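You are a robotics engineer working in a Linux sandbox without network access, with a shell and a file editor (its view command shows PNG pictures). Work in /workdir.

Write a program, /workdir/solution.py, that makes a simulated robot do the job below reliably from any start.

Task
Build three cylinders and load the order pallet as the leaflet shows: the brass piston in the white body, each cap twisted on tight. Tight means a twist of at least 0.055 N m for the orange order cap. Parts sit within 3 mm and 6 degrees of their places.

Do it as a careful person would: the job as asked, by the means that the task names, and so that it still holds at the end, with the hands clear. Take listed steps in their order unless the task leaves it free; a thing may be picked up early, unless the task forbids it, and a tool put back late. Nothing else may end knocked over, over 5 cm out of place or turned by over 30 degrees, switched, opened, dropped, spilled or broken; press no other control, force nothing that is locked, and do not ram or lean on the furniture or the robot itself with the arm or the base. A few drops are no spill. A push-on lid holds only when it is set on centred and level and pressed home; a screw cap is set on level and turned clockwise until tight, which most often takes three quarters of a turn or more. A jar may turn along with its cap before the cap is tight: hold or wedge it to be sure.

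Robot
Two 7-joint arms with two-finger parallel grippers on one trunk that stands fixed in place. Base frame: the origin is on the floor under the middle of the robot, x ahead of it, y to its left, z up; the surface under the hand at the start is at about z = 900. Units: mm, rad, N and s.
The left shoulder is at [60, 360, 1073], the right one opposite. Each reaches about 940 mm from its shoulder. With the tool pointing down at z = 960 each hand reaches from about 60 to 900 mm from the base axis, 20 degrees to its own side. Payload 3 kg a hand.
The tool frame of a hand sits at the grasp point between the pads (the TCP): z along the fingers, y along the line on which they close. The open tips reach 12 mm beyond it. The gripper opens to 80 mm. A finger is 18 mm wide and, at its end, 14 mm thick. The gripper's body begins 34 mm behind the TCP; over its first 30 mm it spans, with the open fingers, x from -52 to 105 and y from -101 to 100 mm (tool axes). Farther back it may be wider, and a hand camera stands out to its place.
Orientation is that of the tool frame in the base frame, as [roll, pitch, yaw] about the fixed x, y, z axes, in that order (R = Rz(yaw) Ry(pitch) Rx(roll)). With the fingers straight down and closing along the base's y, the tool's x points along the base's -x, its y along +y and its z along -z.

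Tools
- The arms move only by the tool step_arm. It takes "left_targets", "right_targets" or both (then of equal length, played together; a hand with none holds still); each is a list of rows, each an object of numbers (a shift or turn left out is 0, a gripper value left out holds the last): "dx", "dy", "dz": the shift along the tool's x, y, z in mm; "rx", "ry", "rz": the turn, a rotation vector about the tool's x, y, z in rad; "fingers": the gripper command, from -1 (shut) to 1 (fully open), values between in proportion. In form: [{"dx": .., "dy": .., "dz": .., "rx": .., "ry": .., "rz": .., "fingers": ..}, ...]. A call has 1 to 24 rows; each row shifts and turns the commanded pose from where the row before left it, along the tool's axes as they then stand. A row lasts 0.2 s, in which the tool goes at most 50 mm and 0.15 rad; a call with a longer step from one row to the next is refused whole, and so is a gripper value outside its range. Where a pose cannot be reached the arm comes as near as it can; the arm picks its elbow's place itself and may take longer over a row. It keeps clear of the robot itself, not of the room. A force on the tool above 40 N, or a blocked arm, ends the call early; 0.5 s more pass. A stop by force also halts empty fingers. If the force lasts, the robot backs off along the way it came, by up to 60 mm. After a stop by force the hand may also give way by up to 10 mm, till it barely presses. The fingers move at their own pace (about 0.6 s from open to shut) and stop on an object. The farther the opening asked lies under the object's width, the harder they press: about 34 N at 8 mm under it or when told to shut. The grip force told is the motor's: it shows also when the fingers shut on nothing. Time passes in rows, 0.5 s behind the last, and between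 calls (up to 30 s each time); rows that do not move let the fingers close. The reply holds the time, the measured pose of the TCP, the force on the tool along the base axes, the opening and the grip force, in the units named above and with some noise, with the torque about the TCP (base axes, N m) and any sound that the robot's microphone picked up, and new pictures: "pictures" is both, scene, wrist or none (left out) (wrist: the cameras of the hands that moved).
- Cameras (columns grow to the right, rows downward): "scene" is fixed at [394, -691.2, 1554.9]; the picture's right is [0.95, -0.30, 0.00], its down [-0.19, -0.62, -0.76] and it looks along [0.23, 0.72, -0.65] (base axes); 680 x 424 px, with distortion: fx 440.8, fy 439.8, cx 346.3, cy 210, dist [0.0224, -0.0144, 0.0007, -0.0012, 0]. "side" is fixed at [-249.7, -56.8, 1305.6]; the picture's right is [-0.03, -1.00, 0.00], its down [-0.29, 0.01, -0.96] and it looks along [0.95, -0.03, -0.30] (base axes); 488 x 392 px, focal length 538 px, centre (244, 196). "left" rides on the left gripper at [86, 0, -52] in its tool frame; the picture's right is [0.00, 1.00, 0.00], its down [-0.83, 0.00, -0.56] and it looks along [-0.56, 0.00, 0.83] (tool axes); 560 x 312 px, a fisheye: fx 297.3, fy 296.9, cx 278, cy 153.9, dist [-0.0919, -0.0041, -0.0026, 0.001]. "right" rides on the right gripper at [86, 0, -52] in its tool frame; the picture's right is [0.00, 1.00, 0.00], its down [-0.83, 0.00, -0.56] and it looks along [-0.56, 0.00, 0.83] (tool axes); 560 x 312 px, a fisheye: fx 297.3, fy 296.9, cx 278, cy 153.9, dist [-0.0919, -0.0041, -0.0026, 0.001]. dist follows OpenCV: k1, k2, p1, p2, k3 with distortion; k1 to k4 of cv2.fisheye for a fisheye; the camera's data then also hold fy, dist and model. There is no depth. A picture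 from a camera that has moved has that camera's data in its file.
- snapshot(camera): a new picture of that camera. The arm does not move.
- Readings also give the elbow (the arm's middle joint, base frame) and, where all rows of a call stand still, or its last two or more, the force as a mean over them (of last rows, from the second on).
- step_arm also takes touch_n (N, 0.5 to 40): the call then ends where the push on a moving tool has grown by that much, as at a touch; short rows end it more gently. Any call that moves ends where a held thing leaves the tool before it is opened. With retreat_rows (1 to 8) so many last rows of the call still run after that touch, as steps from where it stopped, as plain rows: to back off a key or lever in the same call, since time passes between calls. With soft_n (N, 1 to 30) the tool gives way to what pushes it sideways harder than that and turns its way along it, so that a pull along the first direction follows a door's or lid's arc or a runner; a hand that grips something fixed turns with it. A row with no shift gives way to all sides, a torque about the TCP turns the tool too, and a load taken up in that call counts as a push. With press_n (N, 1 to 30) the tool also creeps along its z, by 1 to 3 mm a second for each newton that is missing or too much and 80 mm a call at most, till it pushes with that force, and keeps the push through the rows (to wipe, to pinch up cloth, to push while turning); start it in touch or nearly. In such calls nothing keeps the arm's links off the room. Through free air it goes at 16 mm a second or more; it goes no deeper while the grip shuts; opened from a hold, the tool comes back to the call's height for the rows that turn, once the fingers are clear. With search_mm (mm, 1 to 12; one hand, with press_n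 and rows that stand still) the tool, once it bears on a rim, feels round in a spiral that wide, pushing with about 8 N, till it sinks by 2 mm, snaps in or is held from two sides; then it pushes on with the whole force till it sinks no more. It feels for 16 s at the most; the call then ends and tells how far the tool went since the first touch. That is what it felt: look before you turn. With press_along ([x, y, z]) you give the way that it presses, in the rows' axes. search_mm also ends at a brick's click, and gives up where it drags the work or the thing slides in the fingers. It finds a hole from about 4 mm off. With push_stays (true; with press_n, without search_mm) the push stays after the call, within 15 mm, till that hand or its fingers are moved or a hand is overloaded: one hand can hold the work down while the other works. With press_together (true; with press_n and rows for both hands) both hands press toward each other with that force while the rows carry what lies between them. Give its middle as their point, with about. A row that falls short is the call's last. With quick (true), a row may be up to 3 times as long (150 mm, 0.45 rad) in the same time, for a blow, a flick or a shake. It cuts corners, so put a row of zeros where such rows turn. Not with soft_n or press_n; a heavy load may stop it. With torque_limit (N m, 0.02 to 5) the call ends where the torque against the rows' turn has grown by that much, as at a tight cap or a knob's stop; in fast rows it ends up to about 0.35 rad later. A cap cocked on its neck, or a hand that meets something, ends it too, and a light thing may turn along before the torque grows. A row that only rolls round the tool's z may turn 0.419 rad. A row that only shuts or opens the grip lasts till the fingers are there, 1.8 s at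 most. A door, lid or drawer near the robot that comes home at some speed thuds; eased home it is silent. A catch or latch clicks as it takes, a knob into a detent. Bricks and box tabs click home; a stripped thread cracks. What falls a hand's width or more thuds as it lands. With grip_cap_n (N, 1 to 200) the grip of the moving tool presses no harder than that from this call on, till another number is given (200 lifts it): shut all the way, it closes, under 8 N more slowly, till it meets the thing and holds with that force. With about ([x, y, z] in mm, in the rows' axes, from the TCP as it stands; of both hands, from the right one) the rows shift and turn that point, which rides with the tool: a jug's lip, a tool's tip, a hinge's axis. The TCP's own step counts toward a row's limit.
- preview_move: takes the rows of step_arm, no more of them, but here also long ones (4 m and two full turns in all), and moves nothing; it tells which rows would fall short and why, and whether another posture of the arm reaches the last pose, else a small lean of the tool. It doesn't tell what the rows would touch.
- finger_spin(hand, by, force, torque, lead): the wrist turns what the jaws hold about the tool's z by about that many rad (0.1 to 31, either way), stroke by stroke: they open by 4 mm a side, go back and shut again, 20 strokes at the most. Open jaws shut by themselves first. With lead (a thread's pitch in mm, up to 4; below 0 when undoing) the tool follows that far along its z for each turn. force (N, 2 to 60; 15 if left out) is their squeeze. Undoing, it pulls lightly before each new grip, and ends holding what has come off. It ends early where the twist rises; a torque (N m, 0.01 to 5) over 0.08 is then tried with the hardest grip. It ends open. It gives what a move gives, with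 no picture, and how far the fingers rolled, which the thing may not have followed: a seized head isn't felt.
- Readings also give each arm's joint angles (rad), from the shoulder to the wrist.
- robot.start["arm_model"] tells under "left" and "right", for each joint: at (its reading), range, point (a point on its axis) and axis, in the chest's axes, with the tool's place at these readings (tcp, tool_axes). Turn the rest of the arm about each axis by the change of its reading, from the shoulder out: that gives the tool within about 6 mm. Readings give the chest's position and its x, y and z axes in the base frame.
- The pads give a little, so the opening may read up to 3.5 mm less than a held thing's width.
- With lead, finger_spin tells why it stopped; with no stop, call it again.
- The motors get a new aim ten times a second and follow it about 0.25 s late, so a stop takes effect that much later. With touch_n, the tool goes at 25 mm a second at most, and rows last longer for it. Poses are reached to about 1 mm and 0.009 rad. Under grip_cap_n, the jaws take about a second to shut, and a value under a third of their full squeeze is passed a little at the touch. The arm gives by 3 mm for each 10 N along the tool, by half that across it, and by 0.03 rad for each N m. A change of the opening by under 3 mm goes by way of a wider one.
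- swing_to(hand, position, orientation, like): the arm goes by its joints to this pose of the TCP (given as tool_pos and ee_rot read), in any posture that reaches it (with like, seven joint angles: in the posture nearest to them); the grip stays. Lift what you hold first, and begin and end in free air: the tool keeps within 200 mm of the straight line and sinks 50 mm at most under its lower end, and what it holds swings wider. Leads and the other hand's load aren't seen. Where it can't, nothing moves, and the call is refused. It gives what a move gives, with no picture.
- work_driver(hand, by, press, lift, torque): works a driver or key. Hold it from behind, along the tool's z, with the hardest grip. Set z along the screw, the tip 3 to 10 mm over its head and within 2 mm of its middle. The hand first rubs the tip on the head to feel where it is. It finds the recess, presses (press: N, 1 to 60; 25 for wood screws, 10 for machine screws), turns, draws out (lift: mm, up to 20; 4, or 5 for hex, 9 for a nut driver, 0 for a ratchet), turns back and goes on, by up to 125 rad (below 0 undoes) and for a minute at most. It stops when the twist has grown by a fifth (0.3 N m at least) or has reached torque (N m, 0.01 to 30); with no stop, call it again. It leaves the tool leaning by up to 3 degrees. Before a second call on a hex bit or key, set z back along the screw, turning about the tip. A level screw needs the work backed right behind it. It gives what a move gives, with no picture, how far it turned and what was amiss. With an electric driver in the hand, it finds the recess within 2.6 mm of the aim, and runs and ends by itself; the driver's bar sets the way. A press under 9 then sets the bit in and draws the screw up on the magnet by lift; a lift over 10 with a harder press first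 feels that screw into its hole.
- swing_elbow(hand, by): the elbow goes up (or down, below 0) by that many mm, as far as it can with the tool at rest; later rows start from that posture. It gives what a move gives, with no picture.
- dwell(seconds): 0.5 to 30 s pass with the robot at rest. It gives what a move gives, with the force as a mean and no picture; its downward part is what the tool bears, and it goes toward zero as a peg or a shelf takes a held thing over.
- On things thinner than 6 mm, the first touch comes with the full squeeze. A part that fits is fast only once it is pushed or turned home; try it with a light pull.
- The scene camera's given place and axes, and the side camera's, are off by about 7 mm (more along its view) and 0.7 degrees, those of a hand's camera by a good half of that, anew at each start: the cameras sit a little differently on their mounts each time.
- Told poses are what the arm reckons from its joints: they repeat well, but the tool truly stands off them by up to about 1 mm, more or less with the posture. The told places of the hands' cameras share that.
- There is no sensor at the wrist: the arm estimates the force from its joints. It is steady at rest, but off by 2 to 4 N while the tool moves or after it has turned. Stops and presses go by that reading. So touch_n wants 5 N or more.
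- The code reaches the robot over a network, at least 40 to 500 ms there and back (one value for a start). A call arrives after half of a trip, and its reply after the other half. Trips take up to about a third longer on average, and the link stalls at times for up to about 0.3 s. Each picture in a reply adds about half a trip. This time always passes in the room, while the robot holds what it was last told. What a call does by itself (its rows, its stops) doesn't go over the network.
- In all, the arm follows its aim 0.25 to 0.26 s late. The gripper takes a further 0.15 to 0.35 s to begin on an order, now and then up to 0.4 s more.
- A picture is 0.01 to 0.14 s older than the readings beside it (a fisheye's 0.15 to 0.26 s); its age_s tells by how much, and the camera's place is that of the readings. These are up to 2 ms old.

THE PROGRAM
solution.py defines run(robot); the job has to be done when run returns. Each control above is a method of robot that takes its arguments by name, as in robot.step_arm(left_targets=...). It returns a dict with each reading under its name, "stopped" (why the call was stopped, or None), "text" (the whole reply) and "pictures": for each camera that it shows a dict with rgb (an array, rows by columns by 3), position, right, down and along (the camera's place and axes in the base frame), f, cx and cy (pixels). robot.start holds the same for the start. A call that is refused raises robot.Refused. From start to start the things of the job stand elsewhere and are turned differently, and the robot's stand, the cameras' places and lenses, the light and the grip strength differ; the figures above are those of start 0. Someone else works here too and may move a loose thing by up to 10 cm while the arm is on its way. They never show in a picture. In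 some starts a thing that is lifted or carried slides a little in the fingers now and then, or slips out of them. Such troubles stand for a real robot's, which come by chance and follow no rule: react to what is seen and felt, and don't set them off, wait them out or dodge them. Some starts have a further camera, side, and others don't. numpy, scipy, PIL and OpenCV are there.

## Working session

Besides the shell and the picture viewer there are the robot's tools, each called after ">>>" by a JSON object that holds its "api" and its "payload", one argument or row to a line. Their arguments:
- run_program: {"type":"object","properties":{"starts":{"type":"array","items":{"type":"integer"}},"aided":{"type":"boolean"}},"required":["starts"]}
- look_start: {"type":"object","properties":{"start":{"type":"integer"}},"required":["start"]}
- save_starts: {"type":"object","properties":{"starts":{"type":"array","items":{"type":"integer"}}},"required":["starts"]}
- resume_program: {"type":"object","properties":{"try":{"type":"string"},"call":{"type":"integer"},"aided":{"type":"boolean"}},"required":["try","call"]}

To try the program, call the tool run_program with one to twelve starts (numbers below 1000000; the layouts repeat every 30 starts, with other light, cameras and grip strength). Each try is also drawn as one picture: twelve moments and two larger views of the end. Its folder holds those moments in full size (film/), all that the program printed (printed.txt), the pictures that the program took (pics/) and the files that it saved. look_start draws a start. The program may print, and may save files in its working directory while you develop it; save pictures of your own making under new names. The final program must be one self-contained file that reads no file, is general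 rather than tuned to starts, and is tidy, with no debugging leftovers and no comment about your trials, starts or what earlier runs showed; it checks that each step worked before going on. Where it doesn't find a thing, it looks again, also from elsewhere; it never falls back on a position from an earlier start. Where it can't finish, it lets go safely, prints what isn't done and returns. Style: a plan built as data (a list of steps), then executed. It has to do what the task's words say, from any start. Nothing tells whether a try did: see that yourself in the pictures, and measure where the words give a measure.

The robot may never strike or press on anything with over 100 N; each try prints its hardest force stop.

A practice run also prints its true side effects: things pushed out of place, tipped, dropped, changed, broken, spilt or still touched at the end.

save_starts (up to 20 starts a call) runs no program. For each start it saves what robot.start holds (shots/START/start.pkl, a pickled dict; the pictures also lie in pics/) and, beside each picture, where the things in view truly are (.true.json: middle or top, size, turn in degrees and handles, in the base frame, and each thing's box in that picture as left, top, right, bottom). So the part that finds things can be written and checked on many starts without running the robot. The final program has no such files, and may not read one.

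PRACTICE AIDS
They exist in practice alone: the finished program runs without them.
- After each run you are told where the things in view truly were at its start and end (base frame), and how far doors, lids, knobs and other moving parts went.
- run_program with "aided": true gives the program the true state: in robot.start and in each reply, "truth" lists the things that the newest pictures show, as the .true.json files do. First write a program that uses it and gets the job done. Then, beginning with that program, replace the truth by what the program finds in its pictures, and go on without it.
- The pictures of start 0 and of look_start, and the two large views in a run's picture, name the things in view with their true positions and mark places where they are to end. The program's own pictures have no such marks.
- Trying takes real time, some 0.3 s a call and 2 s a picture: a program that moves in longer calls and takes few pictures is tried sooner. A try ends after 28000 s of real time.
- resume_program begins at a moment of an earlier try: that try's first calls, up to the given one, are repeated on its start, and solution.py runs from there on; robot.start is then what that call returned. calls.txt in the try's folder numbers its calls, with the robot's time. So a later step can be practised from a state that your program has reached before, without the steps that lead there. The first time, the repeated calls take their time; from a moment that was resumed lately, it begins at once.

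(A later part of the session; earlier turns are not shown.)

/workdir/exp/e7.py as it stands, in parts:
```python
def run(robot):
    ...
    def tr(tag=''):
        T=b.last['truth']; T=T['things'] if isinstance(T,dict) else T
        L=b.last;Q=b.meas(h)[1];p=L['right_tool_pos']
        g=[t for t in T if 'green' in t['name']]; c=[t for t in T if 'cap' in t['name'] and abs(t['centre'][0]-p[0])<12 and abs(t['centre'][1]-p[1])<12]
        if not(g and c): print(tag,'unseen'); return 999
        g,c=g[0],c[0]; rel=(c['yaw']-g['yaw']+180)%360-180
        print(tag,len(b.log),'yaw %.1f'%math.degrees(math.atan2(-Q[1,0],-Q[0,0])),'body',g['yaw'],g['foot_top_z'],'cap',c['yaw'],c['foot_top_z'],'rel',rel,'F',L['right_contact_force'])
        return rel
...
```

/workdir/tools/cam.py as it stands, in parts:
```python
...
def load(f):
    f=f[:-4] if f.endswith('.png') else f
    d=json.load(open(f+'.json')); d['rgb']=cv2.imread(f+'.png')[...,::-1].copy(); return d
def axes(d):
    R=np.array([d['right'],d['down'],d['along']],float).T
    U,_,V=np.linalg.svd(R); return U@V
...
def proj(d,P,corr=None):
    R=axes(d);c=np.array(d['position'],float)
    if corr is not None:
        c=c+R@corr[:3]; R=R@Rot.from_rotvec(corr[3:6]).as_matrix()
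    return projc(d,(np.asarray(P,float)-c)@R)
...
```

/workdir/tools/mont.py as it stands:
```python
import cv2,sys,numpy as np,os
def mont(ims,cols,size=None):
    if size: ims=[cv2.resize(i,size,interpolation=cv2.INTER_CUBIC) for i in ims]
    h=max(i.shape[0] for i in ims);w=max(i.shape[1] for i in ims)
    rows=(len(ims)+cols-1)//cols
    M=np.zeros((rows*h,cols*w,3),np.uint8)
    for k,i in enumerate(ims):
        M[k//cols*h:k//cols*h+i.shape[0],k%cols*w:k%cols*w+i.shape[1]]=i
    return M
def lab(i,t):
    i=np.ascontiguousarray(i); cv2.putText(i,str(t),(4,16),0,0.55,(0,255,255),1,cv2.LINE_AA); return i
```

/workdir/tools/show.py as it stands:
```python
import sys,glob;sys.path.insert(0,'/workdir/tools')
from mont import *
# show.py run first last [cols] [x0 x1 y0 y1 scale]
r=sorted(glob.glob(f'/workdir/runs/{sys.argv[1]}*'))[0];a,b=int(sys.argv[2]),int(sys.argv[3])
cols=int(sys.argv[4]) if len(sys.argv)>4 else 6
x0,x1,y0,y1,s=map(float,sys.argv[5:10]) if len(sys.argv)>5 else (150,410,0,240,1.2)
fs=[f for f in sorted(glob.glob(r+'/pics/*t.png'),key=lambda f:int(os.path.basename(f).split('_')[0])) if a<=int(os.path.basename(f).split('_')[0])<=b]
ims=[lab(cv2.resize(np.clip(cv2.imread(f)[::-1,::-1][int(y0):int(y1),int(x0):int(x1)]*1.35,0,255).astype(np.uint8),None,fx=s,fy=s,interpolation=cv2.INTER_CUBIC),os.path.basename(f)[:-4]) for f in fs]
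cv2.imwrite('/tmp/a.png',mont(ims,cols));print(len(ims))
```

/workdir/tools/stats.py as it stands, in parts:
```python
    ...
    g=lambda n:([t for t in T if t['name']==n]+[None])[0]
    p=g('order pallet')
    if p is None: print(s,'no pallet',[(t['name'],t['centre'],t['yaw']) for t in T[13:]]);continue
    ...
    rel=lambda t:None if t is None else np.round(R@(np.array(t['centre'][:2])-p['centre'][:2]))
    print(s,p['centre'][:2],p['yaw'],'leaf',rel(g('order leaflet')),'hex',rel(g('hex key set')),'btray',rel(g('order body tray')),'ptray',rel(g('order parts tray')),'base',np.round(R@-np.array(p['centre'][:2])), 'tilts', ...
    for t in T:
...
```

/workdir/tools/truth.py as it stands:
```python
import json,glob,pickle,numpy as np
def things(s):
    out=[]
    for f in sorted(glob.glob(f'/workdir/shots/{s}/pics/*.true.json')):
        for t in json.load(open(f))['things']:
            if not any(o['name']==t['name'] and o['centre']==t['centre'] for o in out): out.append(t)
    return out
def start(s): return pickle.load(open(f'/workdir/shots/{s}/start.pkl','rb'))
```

```bash
cd /workdir; python3 - <<'E'
import sys,glob,pickle; sys.path.insert(0,'tools')
from cam import *
for run in ('008_start0','006_start0','013_start3'):
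  log=pickle.load(open(f'runs/{run}/log.pkl','rb'))
  prev={}
  for name,k,r in log:
    if 'left_tool_pos' not in r: continue
    for h,sg in(('left',1),('right',-1)):
        p=np.array(r[h+'_tool_pos']);R=Rot.from_euler('xyz',r[h+'_ee_rot']).as_matrix()
        if h in prev and np.linalg.norm(prev[h]-p)<60: continue
        prev[h]=p
        S=np.array([60,360*sg,1073.]);A=p-207*R[:,2];d=A-S;d-=R[:,2]*(d@R[:,2]);d/=np.linalg.norm(d);W=A-88*d
        D=np.linalg.norm(W-S);q4=0.467+math.acos(np.clip((D*D-326.6**2-392.8**2)/(2*326.6*392.8),-1,1))
        rel=math.atan2(np.cross(d,-R[:,0])@-R[:,2],d@-R[:,0])
        e=(W-S)/D;up=np.array([0,0,1.])-e*e[2];up/=np.linalg.norm(up);a=(326.6**2-392.8**2+D*D)/(2*D);E=S+e*a+up*math.sqrt(max(0,326.6**2-a*a))
        print(h[0],p.round(),np.array(r[h+'_joint angles']),'q4 %.2f q7 %.2f'%(q4,rel*sg),(np.array(r[h+'_elbow'])-E).round())
E
```

```text
l [ 543.  330. 1238.] [-0.02 -0.24  0.07  1.91  0.02  1.48  0.05] q4 1.90 q7 0.06 [-1. -6. -1.]
r [ 400. -350. 1200.] [ 0.14 -0.7  -0.08  2.38 -0.05  1.46  0.08] q4 2.38 q7 0.03 [  1. -22.  -0.]
l [ 707.   93. 1019.] [ 0.21  0.53  0.23  1.48 -0.13  1.15  0.11] q4 1.48 q7 0.04 [ 9. 21. -2.]
l [764.  73. 969.] [ 0.23  0.62  0.2   1.54 -0.19  0.7   0.15] q4 1.54 q7 0.04 [ 9. 23. -2.]
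l [ 708.   93. 1018.] [ 0.22  0.53  0.22  1.46 -0.13  1.17  0.11] q4 1.46 q7 0.04 [ 9. 20. -2.]
l [ 808.  181. 1013.] [ 0.14  0.84  0.17  0.96 -0.13  1.35 -0.07] q4 0.96 q7 -0.11 [ 4. 12. -1.]
l [865. 160. 962.] [ 0.13  0.9   0.18  1.07 -0.13  0.88 -0.06] q4 1.07 q7 -0.11 [ 4. 17. -1.]
l [ 809.  180. 1012.] [ 0.17  0.84  0.13  0.95 -0.09  1.36 -0.08] q4 0.95 q7 -0.11 [ 2. 10.  0.]
l [ 753.  224. 1016.] [ 0.1   0.55  0.13  1.44 -0.08  1.16 -0.11] q4 1.44 q7 -0.16 [ 3. 13. -1.]
l [811. 202. 964.] [ 0.08  0.65  0.14  1.5  -0.05  0.7  -0.13] q4 1.50 q7 -0.16 [ 3. 16. -0.]
r [ 447. -150. 1003.] [ 0.1  -0.25  0.39  2.51  0.12  0.86  1.19] q4 2.52 q7 1.28 [-13.  27.  -1.]
r [ 440. -143.  941.] [-0.02 -0.15  0.62  2.62 -0.44  0.62  1.74] q4 2.64 q7 1.42 [-17.  17.  -0.]
r [ 446. -150. 1002.] [ 0.05 -0.25  0.44  2.52  0.14  0.86  1.18] q4 2.52 q7 1.28 [-17.  31.  -1.]
r [ 523. -281. 1012.] [-0.09 -0.16  0.26  2.41  0.05  0.89  0.92] q4 2.41 q7 0.96 [-2. 13.  0.]
r [ 517. -273.  951.] [-0.17 -0.12  0.41  2.6  -0.52  0.52  1.45] q4 2.62 q7 1.08 [-6.  8.  1.]
r [ 523. -280. 1011.] [-0.14 -0.16  0.31  2.41  0.06  0.89  0.9 ] q4 2.41 q7 0.95 [-2. 15. -0.]
r [ 433. -243. 1008.] [-0.04 -0.42  0.35  2.66  0.18  0.89  0.95] q4 2.66 q7 1.10 [-13.  45.  -3.]
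r [ 426. -236.  948.] [-0.21 -0.4   0.67  2.82 -0.17  0.53  1.36] q4 2.83 q7 1.24 [-38.  71. -10.]
r [ 433. -243. 1008.] [-0.07 -0.42  0.37  2.65  0.2   0.89  0.94] q4 2.66 q7 1.09 [-14.  47.  -3.]
r [ 557. -361. 1012.] [-0.24 -0.08  0.23  2.33  0.03  0.9   0.77] q4 2.32 q7 0.79 [ 0.  6. -0.]
r [ 551. -356.  951.] [-0.28 -0.05  0.3   2.54 -0.56  0.47  1.29] q4 2.57 q7 0.89 [-2. -1.  1.]
r [ 558. -363. 1011.] [-0.28 -0.08  0.28  2.32  0.03  0.9   0.76] q4 2.32 q7 0.78 [ 0.  6. -0.]
l [ 543.  330. 1238.] [-0.02 -0.24  0.07  1.91  0.02  1.48  0.05] q4 1.90 q7 0.06 [-1. -6. -1.]
r [ 450. -100. 1200.] [ 0.32 -0.3   0.24  2.06  0.07  1.38  0.53] q4 2.06 q7 0.59 [-13.  20.  -0.]
l [ 449.   61. 1150.] [ 0.77 -0.39 -0.35  2.51  1.35  0.94 -2.01] q4 2.63 q7 -1.14 [-7. 51. -5.]
r [ 449. -200. 1199.] [ 0.43 -0.44 -0.03  2.19 -0.02  1.39 -1.16] q4 2.19 q7 -1.18 [ 2. -4. -0.]
r [ 451.  -99. 1201.] [ 0.49 -0.29  0.08  2.05  0.03  1.38 -1.01] q4 2.05 q7 -0.99 [-4.  6. -0.]
l [ 450.  330. 1231.] [-0.12 -0.53  0.15  2.18  0.07  1.49  0.01] q4 2.18 q7 0.08 [ -1. -30.  -1.]
r [ 618.  -30. 1100.] [ 0.45  0.29  0.1   1.6  -0.03  1.25  1.35] q4 1.60 q7 1.33 [ 4. -5. -1.]
r [ 625.  -37. 1041.] [ 0.43  0.34  0.09  1.7  -0.03  1.11  1.32] q4 1.70 q7 1.30 [ 3. -6. -0.]
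r [633. -16. 960.] [ 0.46  0.47  0.09  1.7  -0.04  0.97  1.35] q4 1.70 q7 1.33 [ 5. -8.  0.]
r [553. -48. 999.] [ 0.47  0.18  0.1   2.03 -0.03  0.93  1.37] q4 2.03 q7 1.35 [ 3. -5. -0.]
r [ 484. -136. 1000.] [ 0.41 -0.11  0.07  2.4   0.01  0.85  1.26] q4 2.40 q7 1.27 [-2.  2. -0.]
r [ 483. -136.  930.] [ 0.41  0.02  0.08  2.45 -0.    0.67  1.27] q4 2.45 q7 1.27 [ 1. -0. -0.]
r [ 483. -137. 1000.] [ 0.4  -0.12  0.08  2.4   0.01  0.85  1.26] q4 2.40 q7 1.27 [-1.  3. -0.]
r [ 399. -350. 1199.] [ 0.37 -0.72 -0.24  2.38 -0.16  1.47  0.2 ] q4 2.38 q7 0.03 [  8. -69.  -5.]
l [ 597.   -8. 1099.] [ 0.21  0.34  0.47  1.58 -0.16  1.26 -0.09] q4 1.59 q7 -0.19 [19. 26. -3.]
l [ 625.  -38. 1041.] [ 0.26  0.51  0.44  1.49 -0.22  1.19 -0.04] q4 1.49 q7 -0.17 [25. 33. -5.]
l [ 450.  329. 1200.] [-0.36 -0.56  0.34  2.26  0.18  1.43 -0.09] q4 2.26 q7 0.08 [ -0. -69.  -7.]
r [ 485.   22. 1187.] [ 0.66  0.03  0.08  1.74 -0.    1.38  0.73] q4 1.74 q7 0.73 [ 1. -1.  0.]
r [ 107.   52. 1342.] [-0.81 -0.51  1.54  1.18  0.73  2.71  1.81] q4 1.33 q7 2.97 [-96.  53. -25.]
```

```bash
cd /workdir; python3 tools/show.py 008 2 45 7 190 370 60 250 1.35; cp /tmp/a.png /tmp/b.png; python3 tools/show.py 009 1 45 7 190 370 10 200 1.35
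```

```text
20
18
```

View /tmp/b.png

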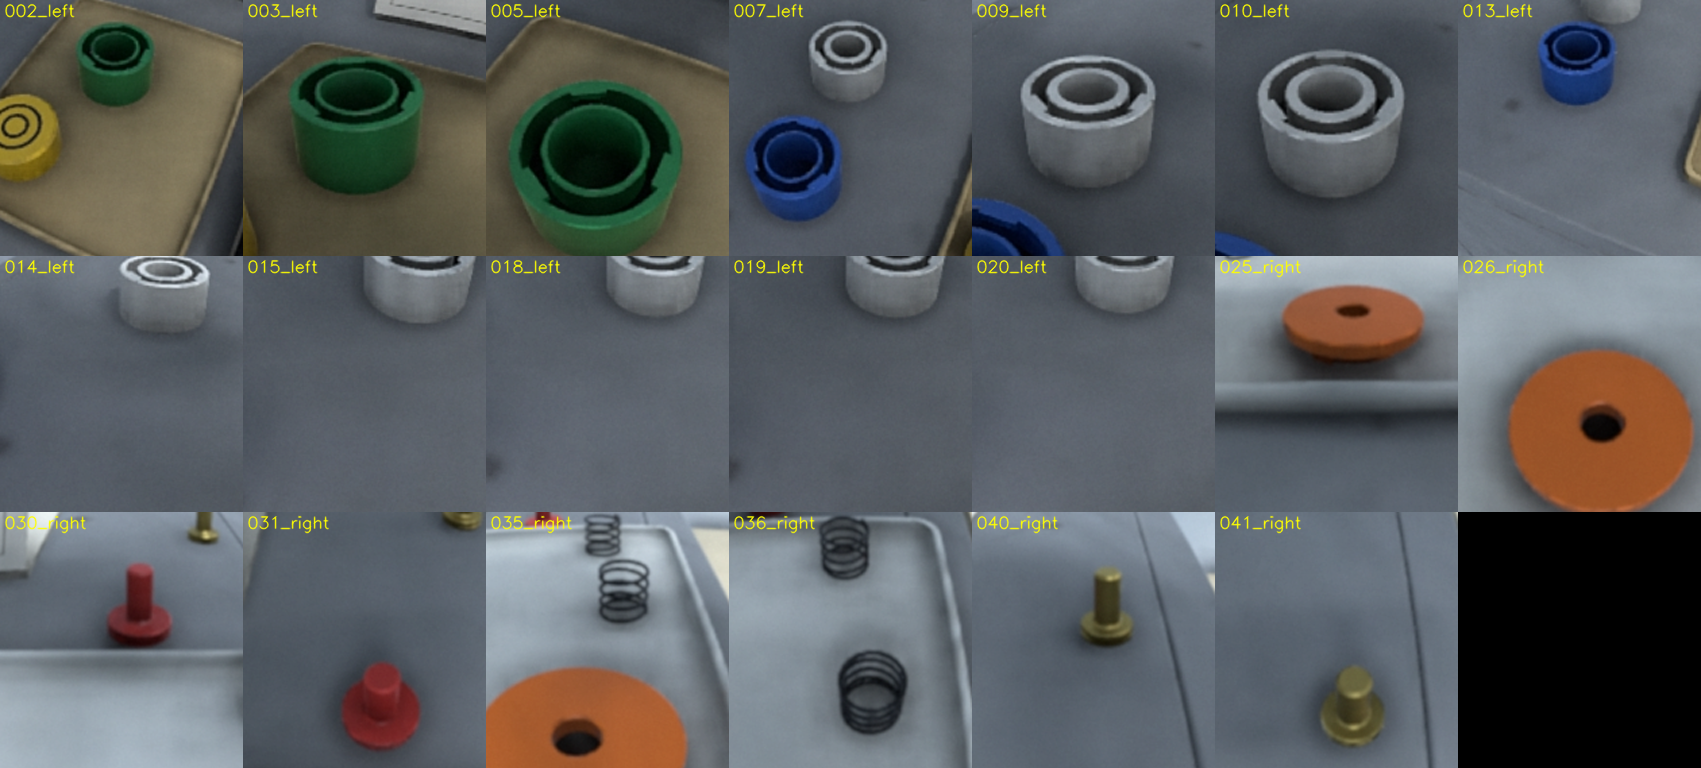

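View /tmp/a.png

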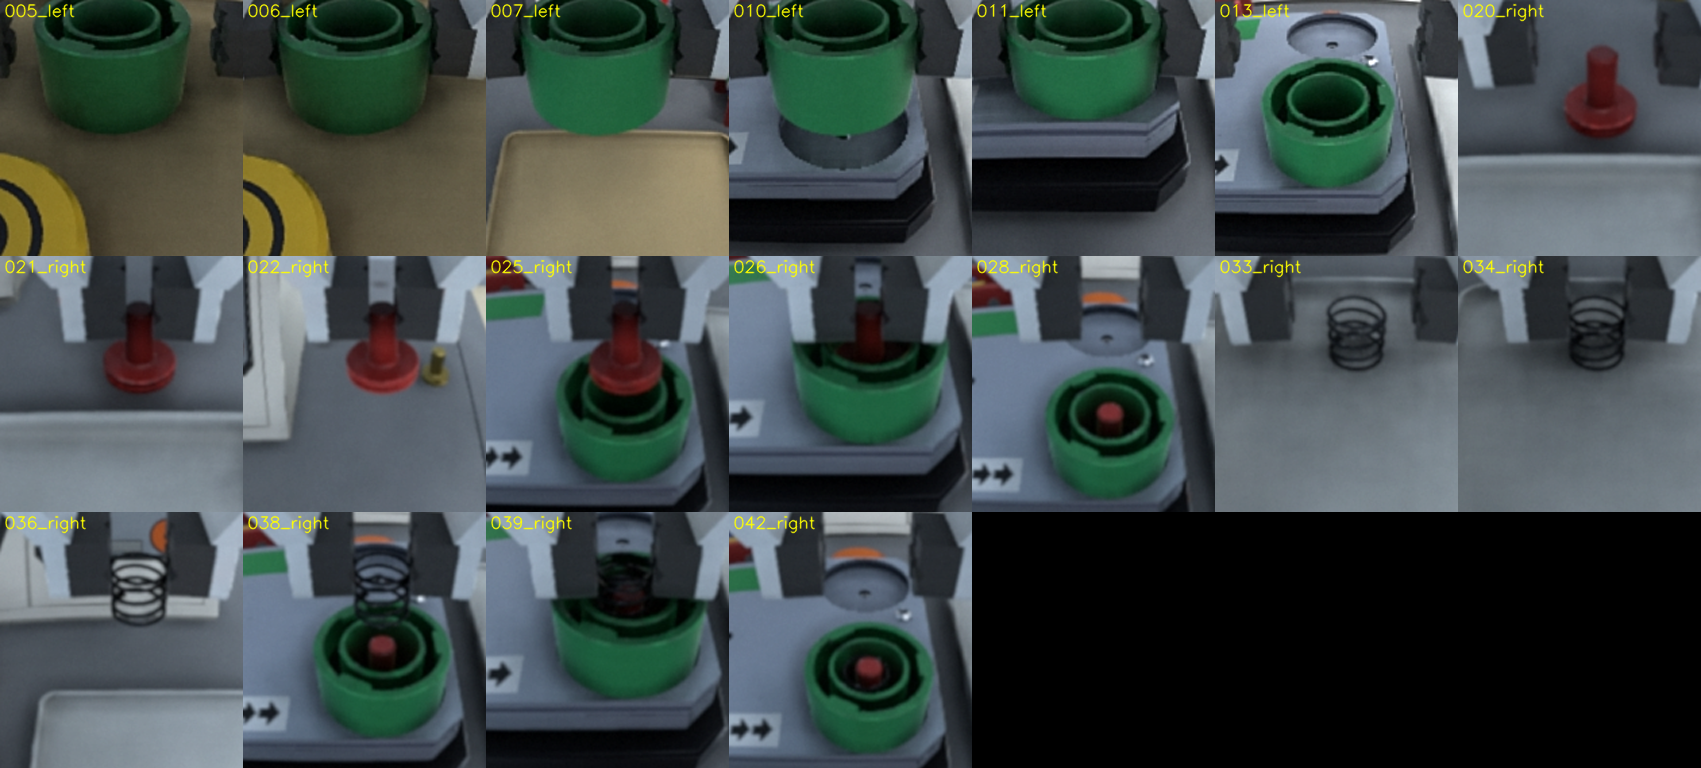

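```bash
mkdir -p /workdir/src; cd /workdir; cat > src/a_base.py <<'E'
"""Builds three cylinders on the order pallet and loads the data carrier, as the leaflet shows.

Everything is found with the hand cameras, which are first calibrated on the pallet.  Lengths are in
mm.  The pallet's frame has its origin in the middle of the top plate, x toward the leaflet, y to the
left; a part's frame has its origin in the middle of its foot and z along its axis.
"""
import math
from dataclasses import dataclass, field

import cv2
import numpy as np
from scipy.ndimage import gaussian_filter1d
from scipy.optimize import least_squares
from scipy.spatial.transform import Rotation

# ---------------------------------------------------------------- geometry

UP = np.array([0.0, 0.0, 1.0])


def unit(v):
    return v / (np.linalg.norm(v, axis=-1, keepdims=True) + 1e-12)


def wrap(angle):
    return (angle + math.pi) % (2 * math.pi) - math.pi


def turn(vector):
    return cv2.Rodrigues(np.asarray(vector, float))[0]


def turn_vector(matrix):
    return Rotation.from_matrix(matrix).as_rotvec()


def swing(a, b):
    """The shortest turn that takes direction a to direction b."""
    axis = np.cross(a, b)
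    if np.linalg.norm(axis) < 1e-6:
        axis = np.cross(a, [0.6, 0.8, 0.0])
    return turn(unit(axis) * math.acos(np.clip(a @ b, -1, 1)))


def fingers_down(heading, pitch=0.0):
    """Tool axes with the camera facing along heading and the fingers swung forward by pitch."""
    return turn(UP * heading) @ turn([0, -pitch, 0]) @ np.diag([-1.0, 1.0, -1.0])


@dataclass(frozen=True, eq=False)
class Pose:
    p: np.ndarray
    R: np.ndarray = field(default_factory=lambda: np.eye(3))

    def __call__(self, points):
        return np.asarray(points, float) @ self.R.T + self.p

    def __matmul__(self, other):
        return Pose(self(other.p), self.R @ other.R)

    def local(self, points):
        return (np.asarray(points, float) - self.p) @ self.R

    def inverse(self):
        return Pose(-self.p @ self.R, self.R.T)

    def moved(self, shift):
        return Pose(self.p + shift, self.R)

    def raised(self, height):
        return self.moved(UP * height)

    def at_height(self, z):
        return self.raised(z - self.p[2])

    def turned(self, angle, about=None):
        """Turned round the vertical through a point."""
        about, R = self.p if about is None else about, turn(UP * angle)
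        return Pose(about + R @ (self.p - about), R @ self.R)

    def nudged(self, step):
        """Shifted by step[:3] and turned by step[3:], both along its own axes."""
        return self @ Pose(np.asarray(step[:3], float), turn(step[3:6]))

    @property
    def axis(self):
        return self.R[:, 2]

    @property
    def lean(self):
        return math.acos(np.clip(self.R[2, 2], -1, 1))

    @property
    def heading(self):
        return math.atan2(-self.R[0, 1], self.R[1, 1])


def flat(x, y, z, heading=0.0):
    return Pose(np.array([x, y, z], float), turn(UP * heading))


def gap(a, b):
    """Distance between two points, seen from above."""
    return math.hypot(a[0] - b[0], a[1] - b[1])


def grid(*ranges):
    return np.stack(np.meshgrid(*ranges, indexing='ij'), -1).reshape(-1, len(ranges)).astype(float)


def span(low, high, step):
    return np.linspace(low, high, max(2, math.ceil(abs(high - low) / step) + 1))


def spokes(count):
    angles = np.arange(count) * 2 * math.pi / count
    return np.stack([np.cos(angles), np.sin(angles), 0 * angles], 1)


def box_distance(points, low, high):
    """Signed distance from points to an axis-aligned box."""
    out = np.maximum(low - points, points - high)
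    return np.linalg.norm(np.maximum(out, 0), axis=-1) + np.minimum(out.max(-1), 0)


def box_hides(eye, points, low, high):
    """Which lines of sight from eye to points pass through an axis-aligned box."""
    way = points - eye + 1e-9
    a, b = (low - eye) / way, (high - eye) / way
    enter, leave = np.minimum(a, b).max(-1), np.maximum(a, b).min(-1)
    return (enter < leave) & (enter < 1) & (leave > 0)


def cylinder_hides(eye, points, radius, bottom, top):
    """Which lines of sight from eye to points pass through a cylinder round the z axis."""
    way = points - eye + 1e-9
    a, b = (bottom - eye[2]) / way[:, 2], (top - eye[2]) / way[:, 2]
    enter, leave = np.maximum(np.minimum(a, b), 0), np.minimum(np.maximum(a, b), 1)
    nearest = np.clip(-(way[:, :2] @ eye[:2]) / (way[:, :2] ** 2).sum(1), enter, leave)
    return (enter < leave) & (np.linalg.norm(eye[:2] + nearest[:, None] * way[:, :2], axis=1) < radius)
E
cat > src/c_reach.py <<'E'

# ---------------------------------------------------------------- what an arm can reach, and what it would hit

FINGER_TIP, FINGER_HALF = 11.9, 9.0
CAMERA_PLACE, CAMERA_AXIS = np.array([86.0, 0.0, -52.0]), unit(np.array([-0.56, 0.0, 0.83]))
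UPPER_ARM, FOREARM, WRIST_OFFSET, WRIST_BEHIND = 326.6, 392.8, 88.0, 207.0
ARM_RADIUS = 62.0
LONGEST_REACH, EASY_REACH, SHORTEST_REACH = 714.0, 690.0, 235.0
ROLL_RANGE = (-3.3, 1.75)
HAND_BOXES = np.array([
    [[-22, -104, -150], [22, 104, -34]],
    [[-54, -19, -86], [-22, 19, -46]],
    [[72, -14, -85], [107, 14, -46]],
    [[22, -9, -105], [80, 9, -68]],
    [[-90, -70, -170], [60, 70, -112]],
], float)


def finger_boxes(opening):
    """Both fingers as boxes in the tool frame, the tips first."""
    half, boxes = opening / 2, []
    for width, thick, top, bottom in ((FINGER_HALF, 15, -8, FINGER_TIP), (10, 22, -16, -8), (11, 28, -34, -16)):
        boxes.append([[-width, half, top], [width, half + thick, bottom]])
        boxes.append([[-width, -half - thick, top], [width, -half, bottom]])
    return np.array(boxes, float)


class Reach:
    """An arm with its elbow up, in the plane through shoulder and wrist."""

    def __init__(self, shoulder):
        self.shoulder = np.asarray(shoulder, float)
        self.side = math.copysign(1, self.shoulder[1])

    def wrist(self, tool):
        """The point behind the hand, the wrist joint, and how far the hand is rolled from straight ahead."""
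        behind = tool.p - WRIST_BEHIND * tool.axis
        out = behind - self.shoulder
        ahead = unit(out - tool.axis * (out @ tool.axis))
        roll = self.side * math.atan2(-ahead @ tool.R[:, 1], -ahead @ tool.R[:, 0])
        middle = sum(ROLL_RANGE) / 2
        return behind, behind - WRIST_OFFSET * ahead, middle + wrap(roll - middle)

    def strain(self, tool):
        """0 for an easy pose, about 1 at the limits of the joints, inf beyond them."""
        behind, wrist, roll = self.wrist(tool)
        length = np.linalg.norm(wrist - self.shoulder)
        steep = abs(unit(behind - self.shoulder) @ tool.axis)
        spare = min(roll - ROLL_RANGE[0], ROLL_RANGE[1] - roll) - 1.5 * max(0, steep - 0.5)
        if not SHORTEST_REACH < length < LONGEST_REACH or spare < 0:
            return math.inf
        return max(0, length - EASY_REACH) / (LONGEST_REACH - EASY_REACH) + max(0, 1 - spare / 0.4)

    def bones(self, tool):
        """Points along the middle of wrist and forearm."""
        behind, wrist, _ = self.wrist(tool)
        length = np.linalg.norm(wrist - self.shoulder)
        along = (wrist - self.shoulder) / length
        foot = (UPPER_ARM ** 2 - FOREARM ** 2 + length ** 2) / (2 * length)
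        rise = math.sqrt(max(0, UPPER_ARM ** 2 - foot ** 2))
        elbow = self.shoulder + along * foot + unit(UP - along * along[2]) * rise
        return np.vstack([np.linspace(behind, wrist, 3), np.linspace(wrist, elbow, 9)[1:]])

    def heading(self, tool):
        """The tool's heading, counted the way round that the wrist can roll."""
        out = tool.p - self.shoulder
        guess = math.atan2(out[1], out[0]) + self.side * self.wrist(tool)[2]
        return guess + wrap(tool.heading - guess)

    def clearance(self, tool, opening, cloud, table):
        """The least distance from fingers, hand and forearm to a cloud of points and to the table."""
        local = tool.local(cloud[np.linalg.norm(cloud - tool.p, axis=1) < 230])
        boxes = np.vstack([finger_boxes(opening), HAND_BOXES])
        lowest = tool.p[2] + (boxes * tool.R[2]).min(1).sum(1)
        least = min(lowest[2:].min() - table, 8 * (lowest[:2].min() - table), 40)
        if len(local):
            least = min(least, box_distance(local[:, None], boxes[:, 0], boxes[:, 1]).min())
        tall = cloud[cloud[:, 2] > table + 90]
        if len(tall):
            least = min(least, np.linalg.norm(tall[:, None] - self.bones(tool), axis=2).min() - ARM_RADIUS)
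        return least
E
cat > /tmp/feas.py <<'E'
import sys,time; sys.path.insert(0,'tools')
from truth import *
exec(open('src/a_base.py').read()+open('src/c_reach.py').read())
def disc(r,z): return np.vstack([spokes(max(6,int(q*1.5)))*q for q in span(r,0,6)])+UP*z
ST={'green':[(19.8,25)],'blue':[(19.8,25)],'white':[(19.8,22)],'data':[(20,18)],'orange':[(20,8)],'red':[(9.8,4),(3.75,21)],'brass':[(7.9,4),(3.75,21)],'black':[(7.25,14)]}
HOLD={'green':(12,52),'blue':(12,52),'white':(11,52),'data':(9,52),'orange':(5,50),'red':(14,24),'brass':(14,22),'black':(8,26)}
PK={'green':(32.9,57.35),'white':(32.9,-57.35),'blue':(-32.9,-57.35),'data':(-32.9,57.35)}
arms={'l':Reach([60,360,1073]),'r':Reach([60,-360,1073])}
for s in range(30):
    T=things(s);g=lambda n:([t for t in T if t['name']==n]+[None])[0]
    p=g('order pallet') or {'centre':{13:(653,-136),15:(583,-136)}[s],'yaw':135}
    pal=flat(*p['centre'][:2],940.7,math.radians(p['yaw']+180))
    def frame(n,u,v):
        t=g(n)
        return flat(*t['centre'][:2],900,math.radians(t['yaw']+90)) if t else (pal@flat(u,v,-40.7))
    cl=[pal(grid(span(-55,55,6),span(-83,83,6),[0])),pal(grid([-61,61],span(-88,88,5),[-12,-26])),pal(grid(span(-61,61,5),[-88,88],[-12,-26]))]
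    L=grid(span(-96.5,96.5,4),span(-210,210,12));cl.append(frame('order leaflet',236,40)(np.c_[L,265*(1-abs(L[:,0])/96.5)]))
    cl.append(frame('hex key set',117,54)(grid(span(-18,18,5),span(-52.5,52.5,5),[28])))
    for n,u,v,a,b in(('order parts tray',10,-206,78,100),('order body tray',10,168,78,62)):
        f=frame(n,u,v);cl+=[f(grid([-a,-a+3,a-3,a],span(-b,b,4),[9])),f(grid(span(-a,a,4),[-b,3-b,b-3,b],[9]))]
    parts=[(t['name'].split()[0],flat(*t['centre'][:2],t['foot_top_z'][0])) for t in T if t['name'].split()[0] in ST]
    parts.sort(key=lambda x:['blue','white','green','brass','red','black','orange','data'].index(x[0]))
    loaded=[];out=[];cnt={}
    t0=time.time()
    while parts:
        k,P=parts.pop(0);n=cnt[k]=cnt.get(k,-1)+1
        cloud=np.vstack(cl+loaded+[Q(disc(*c)) for kk,Q in parts for c in ST[kk]])
        dest=k if k in PK else 'white' if k=='brass' else ['blue','green','white'][n]
        D=pal@flat(*PK[dest],-6.2 if k in PK else 22)
        hold,op=HOLD[k];best=(1e9,)
        for pitch in(0,.1,-.1,.2,-.2,.3,-.3,.4,-.4):
            if abs(pitch)*5>best[0]: break
            for an,A in arms.items():
                r=[]
                for X,c in((P,cloud),(D,np.vstack(cl[3:]))):
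                    b=(1e9,0,0)
                    for yaw in np.arange(24)*math.pi/12:
                        R=fingers_down(yaw+pal.heading,pitch);t=Pose(X.p+UP*hold-11.9*R[:,2],R)
                        st=max(A.strain(t),A.strain(t.at_height(1005)))
                        if st>b[0] or st>9: continue
                        cc=A.clearance(t,op,c,900);cost=st+max(0,8-cc)*.4+(100 if cc<2 else 0)
                        b=min(b,(cost,cc,wrap(yaw)))
                    r.append(b)
                    if b[0]>1e8: break
                best=min(best,(sum(x[0] for x in r)+abs(pitch)*5,an,pitch,r))
        if best[0]>1e8: out.append(f'{k}:NONE')
        elif best[0]>1.2: out.append(f'{k}{pal.local(P.p)[:2].round()}:{best[1]} c{best[0]:.1f} p{best[2]} cl{best[3][0][1]:.0f}')
        if k in PK: loaded.append(D(disc(19.8,25)))
        if k=='orange': loaded.append(D(disc(20,1.5)))
    print(s,len(cnt),out,'%.0fs'%(time.time()-t0))
E
python3 /tmp/feas.py
```

```text
0 8 ['white[ 40. 309.]:l c1.5 p0.3 cl27', 'black[  69. -275.]:l c2.0 p0 cl3', 'orange[ 96. -55.]:r c1.8 p0 cl3', 'orange[ -36. -272.]:l c103.2 p0 cl-0', 'data[-30. 199.]:l c1.6 p0 cl4'] 6s
1 8 ['white[ 11. 267.]:l c1.7 p-0.3 cl9', 'black[  25. -315.]:r c4.2 p0.4 cl3', 'orange[ 230. -220.]:r c2.0 p0.4 cl10', 'orange[ -25. -277.]:l c3.9 p-0.3 cl2'] 5s
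2 8 ['red[-93.   0.]:l c106.2 p-0.4 cl-2', 'black[ -96. -149.]:r c1.8 p0.3 cl11', 'orange[ -36. -140.]:r c104.8 p0.2 cl-1', 'data[-30. 199.]:l c1.6 p0 cl4'] 4s
3 8 ['brass[-91.  25.]:r c1.4 p-0.1 cl21', 'orange[  56. -264.]:l c3.7 p0.3 cl2', 'orange[ -39. -154.]:r c3.9 p0.4 cl5', 'orange[ -36. -272.]:l c103.2 p0 cl-0'] 5s
4 8 ['black[104. 177.]:l c2.4 p0.3 cl6', 'orange[ -36. -272.]:l c103.2 p0 cl-0', 'data[-30. 199.]:l c1.6 p0 cl4'] 5s
5 8 ['red[ 199. -219.]:r c2.3 p0.4 cl7', 'orange[ -36. -272.]:l c103.2 p0 cl-0'] 4s
6 8 ['white[ 94. 309.]:l c1.5 p0.3 cl10', 'red[ 186. -234.]:r c1.5 p0.3 cl10', 'black[  17. -294.]:l c1.7 p0 cl4', 'orange[ -36. -139.]:l c103.2 p0 cl-0', 'orange[  59. -153.]:l c1.6 p0 cl4'] 6s
7 8 ['data:NONE'] 3s
8 8 ['red[-93.  29.]:l c1.5 p-0.3 cl8', 'red[104. -31.]:l c2.1 p0.1 cl4', 'black[ -50. -144.]:l c2.0 p0 cl3', 'black[ -77. -201.]:r c4.2 p-0.4 cl3', 'orange[ 95. -90.]:l c2.1 p0.1 cl4'] 7s
9 8 ['blue[ 50. 135.]:l c1.9 p0.1 cl6', 'white[102. -54.]:l c1.9 p0.2 cl6', 'orange[ -36. -141.]:l c103.2 p0 cl-0', 'orange[ -36. -272.]:l c103.2 p0 cl-0', 'data[-20. 294.]:l c1.5 p0.3 cl22'] 6s
10 8 ['orange[ -36. -140.]:l c103.2 p0 cl-0', 'data[-30. 199.]:l c1.6 p0 cl4'] 3s
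11 8 ['brass[ 218. -253.]:r c1.5 p0.3 cl13', 'orange[ -36. -141.]:l c103.2 p0 cl-0', 'orange[ -36. -272.]:l c103.2 p0 cl-0'] 5s
12 8 ['white[ 87. 258.]:l c4.3 p0.4 cl4', 'brass[103. -66.]:l c2.2 p0.1 cl4', 'black[ -78. -223.]:r c2.4 p0 cl2', 'black[ 136. -207.]:l c1.5 p0.3 cl8', 'orange[ -35. -140.]:l c103.2 p0 cl-0', 'orange[  59. -145.]:l c103.2 p0 cl-0', 'orange[ -40. -283.]:l c2.4 p0 cl2'] 9s
13 8 ['white[ 33. 185.]:r c1.6 p0.3 cl9', 'orange[ -35. -272.]:r c103.2 p0 cl-0', 'data[-30. 199.]:l c2.4 p0.1 cl3'] 3s
14 8 ['white[ 72. 325.]:l c2.7 p-0.4 cl14', 'orange[ -36. -139.]:l c103.2 p0 cl-0'] 4s
15 8 ['white[ 86. 296.]:l c2.6 p0.4 cl12', 'orange[ -37. -140.]:l c103.2 p0 cl-0', 'orange[ -36. -272.]:l c103.2 p0 cl-0', 'data[-30. 199.]:l c1.6 p0 cl4'] 5s
16 8 ['red[-93. -93.]:r c2.9 p0.4 cl10', 'orange[ -36. -140.]:l c103.2 p0 cl-0', 'orange[ -36. -272.]:l c103.2 p0 cl-0', 'data[-30. 199.]:l c1.6 p0 cl4'] 7s
17 8 ['brass[ -77. -147.]:l c1.2 p0 cl5', 'black[ -81. -297.]:l c1.6 p0 cl4', 'orange[ -36. -272.]:l c103.2 p0 cl-0'] 4s
18 8 ['blue[102. -34.]:l c104.0 p0.2 cl0', 'white[ 64. 276.]:l c1.8 p-0.3 cl11', 'orange[ -45. -134.]:r c2.3 p0 cl2', 'orange[ -36. -272.]:l c103.2 p0 cl-0'] 8s
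19 8 ['black[107. -29.]:r c104.0 p0 cl-2', 'orange[ -36. -139.]:l c103.2 p0 cl-0', 'orange[ -33. -281.]:l c102.7 p0 cl1'] 6s
20 8 ['green[176. 257.]:l c107.0 p-0.4 cl-4', 'black[  70. -294.]:l c1.9 p0 cl3', 'orange[  55. -153.]:l c2.0 p0 cl3', 'orange[ -36. -272.]:l c103.2 p0 cl-0', 'data[-33. 210.]:l c1.6 p0 cl4'] 7s
21 8 ['white[101. -39.]:l c4.2 p-0.4 cl3', 'black[  74. -130.]:l c2.0 p0 cl3', 'black[114. -94.]:l c2.8 p0.3 cl5', 'orange[ -36. -140.]:l c103.2 p0 cl-0'] 9s
22 8 ['white[ 97. 282.]:l c2.6 p0.4 cl9', 'black[  77. -142.]:l c2.0 p0 cl3', 'orange[ -25. -286.]:l c1.5 p0 cl4'] 4s
23 8 ['red[108. -43.]:l c2.4 p0.1 cl3', 'data[-45. 207.]:l c1.6 p0 cl4'] 3s
24 8 ['blue[ 10. 345.]:l c1.9 p0.3 cl15', 'red[ 195. -209.]:r c3.3 p0.4 cl5', 'orange[ -37. -272.]:l c103.2 p0 cl-0', 'data[-35. 198.]:l c1.6 p0 cl4'] 4s
25 8 ['blue[ 16. 264.]:l c3.2 p0.4 cl6', 'red[101. -86.]:r c1.4 p0.2 cl7', 'black[ 186. -228.]:r c1.9 p-0.3 cl9', 'orange[ -45. -163.]:l c2.3 p0 cl2', 'orange[ -30. -284.]:l c2.4 p0 cl2', 'data:NONE'] 6s
26 8 ['white:NONE', 'black[ 250. -226.]:r c2.0 p0.4 cl9', 'black[101. -52.]:l c3.4 p0.2 cl2', 'orange[  48. -129.]:l c103.2 p0 cl-0', 'orange[ -36. -272.]:l c103.2 p0 cl-0', 'data[-30. 199.]:l c1.6 p0 cl4'] 8s
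27 8 ['black[106. -30.]:l c104.1 p0.1 cl-1', 'orange[ -36. -272.]:l c103.2 p0 cl-0'] 4s
28 8 ['blue:NONE', 'black[ 102. -127.]:r c1.5 p0.1 cl5', 'black[ -82. -257.]:r c1.5 p0 cl4', 'orange[ -36. -139.]:l c103.2 p0 cl-0'] 6s
29 8 ['brass[ 227. -252.]:r c1.5 p0.3 cl11', 'black[ 100. -106.]:r c2.4 p0 cl2', 'orange[ -36. -141.]:l c103.2 p0 cl-0', 'data[ 65. 294.]:l c1.4 p0.2 cl24'] 5s
```

```bash
cd /workdir; python3 - <<'E'
import sys; sys.path.insert(0,'tools')
from truth import *
out=[]
for s in range(30):
    for t in things(s):
        if t['size'][0]<45:
            x,y=t['centre'][:2]; d=min(np.hypot(x-60,y-360),np.hypot(x-60,y+360))
            if d>800: out.append((round(d),s,t['name'],x,y))
for o in sorted(out)[::-1]: print(o)
E
```

```text
(919, 7, 'data carrier', 936.0, 83.0)
(911, 25, 'data carrier', 955.0, 189.0)
(904, 26, 'white order body', 950.0, 202.0)
(877, 28, 'blue order body', 892.0, 84.0)
(869, 12, 'white order body', 897.0, 127.0)
(866, 22, 'white order body', 886.0, 101.0)
(866, 15, 'white order body', 853.0, 13.0)
(865, 14, 'white order body', 899.0, 149.0)
(854, 25, 'blue order body', 887.0, 146.0)
(839, 24, 'blue order body', 869.0, 136.0)
(834, 18, 'white order body', 859.0, 120.0)
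(832, 6, 'white order body', 832.0, 51.0)
(829, 9, 'data carrier', 883.0, 263.0)
(829, 4, 'black order spring', 817.0, 22.0)
(829, 0, 'white order body', 865.0, 160.0)
(827, 1, 'white order body', 850.0, 116.0)
(820, 29, 'data carrier', 837.0, 97.0)
(817, 13, 'white order body', 807.0, -28.0)
(814, 26, 'blue order body', 869.0, 271.0)
(812, 12, 'data carrier', 859.0, 213.0)
(808, 19, 'blue order body', 822.0, 90.0)
(803, 28, 'data carrier', 780.0, 5.0)
(803, 9, 'blue order body', 820.0, 101.0)
(801, 1, 'blue order body', 784.0, 18.0)
```

```bash
cd /workdir; cat > /tmp/col.py <<'E'
import sys; sys.path.insert(0,'tools')
from truth import *; from cam import *
out={}
for s in range(30):
    T=things(s)
    for c in('left','right'):
        d=load(f'shots/{s}/pics/000_{c}.png'); im=d['rgb'].astype(np.float32)
        m=im.reshape(-1,3); m=m[m.min(1)>25]; lr=np.log(m/m.mean(1,keepdims=True)); g=np.exp(np.median(lr,0))
        out.setdefault('gain',[]).append(g)
        w=im/g
        for t in T:
            k=t['name'].split()[0] if 'tray' not in t['name'] else t['name']
            if t['size'][0]>45 and 'body tray' not in k: continue
            px=proj(d,np.array(t['centre'],float))
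            if not(40<px[0]<520 and 12<px[1]<230): continue
            x,y=px.round().astype(int); r=9 if 'tray' not in k else 4
            P=w[y-r:y+r+1,x-r:x+r+1].reshape(-1,3)
            a=P[:,0]-(P[:,1]+P[:,2])/2; b=(P[:,1]-P[:,2])*.866; ch=np.hypot(a,b)
            i=np.argsort(-ch)[:(12 if t['size'][0]<30 else 40)]
            out.setdefault(k,[]).append([np.degrees(np.arctan2(b[i].mean(),a[i].mean())),ch[i].mean(),ch[i].mean()/P[i].mean(),P[i].mean()])
for k,v in out.items():
    v=np.array(v); print(k,len(v)); print(np.percentile(v,[0,5,50,95,100],axis=0).T)
E
python3 /tmp/col.py
```

```text
gain 60
[[0.84 0.89 0.92 0.98 1.01]
 [0.97 0.98 1.   1.01 1.01]
 [1.   1.03 1.08 1.11 1.18]]
green 47
[[ 81.39 107.04 136.22 140.72 141.99]
 [ 26.43  32.58  41.52  58.01  63.46]
 [  0.52   0.56   0.71   0.85   0.89]
 [ 37.65  43.64  58.54  85.95 109.11]]
red 63
[[  0.42   0.72   1.69   3.99  15.36]
 [ 46.24  62.29  79.29 105.62 115.94]
 [  0.74   0.77   1.16   1.29   1.47]
 [ 38.81  53.39  69.07  98.11  99.97]]
white 43
[[ 25.9   29.65  35.68  39.64  57.87]
 [  4.69   6.37  13.13  28.72  44.05]
 [  0.04   0.05   0.09   0.3    0.38]
 [ 70.84  92.28 132.55 180.88 218.44]]
blue 46
[[-168.   -140.8  -139.08 -138.11 -137.85]
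 [  41.93   46.03   57.26   74.6    87.6 ]
 [   0.76    0.85    0.92    1.07    1.18]
 [  43.55   46.34   60.72   83.82  114.75]]
data 43
[[ 44.82  44.85  45.51  46.41  46.76]
 [ 77.72  85.1  113.85 149.04 157.72]
 [  0.83   0.86   0.93   0.98   1.  ]
 [ 84.81  88.3  119.63 152.06 164.5 ]]
orange 73
[[ 16.8   18.57  19.88  21.27  22.42]
 [ 69.18  87.1  116.06 143.9  171.82]
 [  0.71   0.88   1.13   1.22   1.28]
 [ 64.82  75.29 104.76 157.88 188.39]]
brass 33
[[ 39.24  40.51  43.15  45.55 130.14]
 [ 12.95  21.25  43.47  62.77 102.19]
 [  0.18   0.27   0.52   0.64   0.66]
 [ 47.74  56.32  75.73 128.85 213.11]]
black 103
[[-177.25 -148.98   -2.07   39.42   64.44]
 [   2.51    3.17    5.8    21.86   53.12]
 [   0.03    0.04    0.08    0.21    0.43]
 [  23.56   34.43   89.65  171.7   250.11]]
order body tray 16
[[ 37.38  37.78  38.99  44.53  52.2 ]
 [ 19.07  25.68  42.58  68.18  70.08]
 [  0.34   0.37   0.4    0.48   0.63]
 [ 47.43  67.86 105.82 150.45 182.1 ]]
```

```bash
cd /workdir; python3 - <<'E'
import sys; sys.path.insert(0,'tools')
from mont import *
ims=[]
for f,x,y in (('008_start0/pics/035_right',292,124),('008_start0/pics/036_right',297,193),('008_start0/pics/036_right',276,84),('009_start0/pics/033_right',295,67),('009_start0/pics/034_right',292,67),('009_start0/pics/036_right',292,67),('009_start0/pics/028_right',292,127),('009_start0/pics/042_right',294,127)):
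    im=cv2.imread(f'runs/{f}.png')[::-1,::-1][y-36:y+36,x-36:x+36].astype(float)
    im=255*(im/im.max())**.8
    ims.append(cv2.resize(im.astype(np.uint8),None,fx=5,fy=5,interpolation=cv2.INTER_CUBIC))
cv2.imwrite('/tmp/a.png',mont(ims,4))
E
```

```text
(no output)
```

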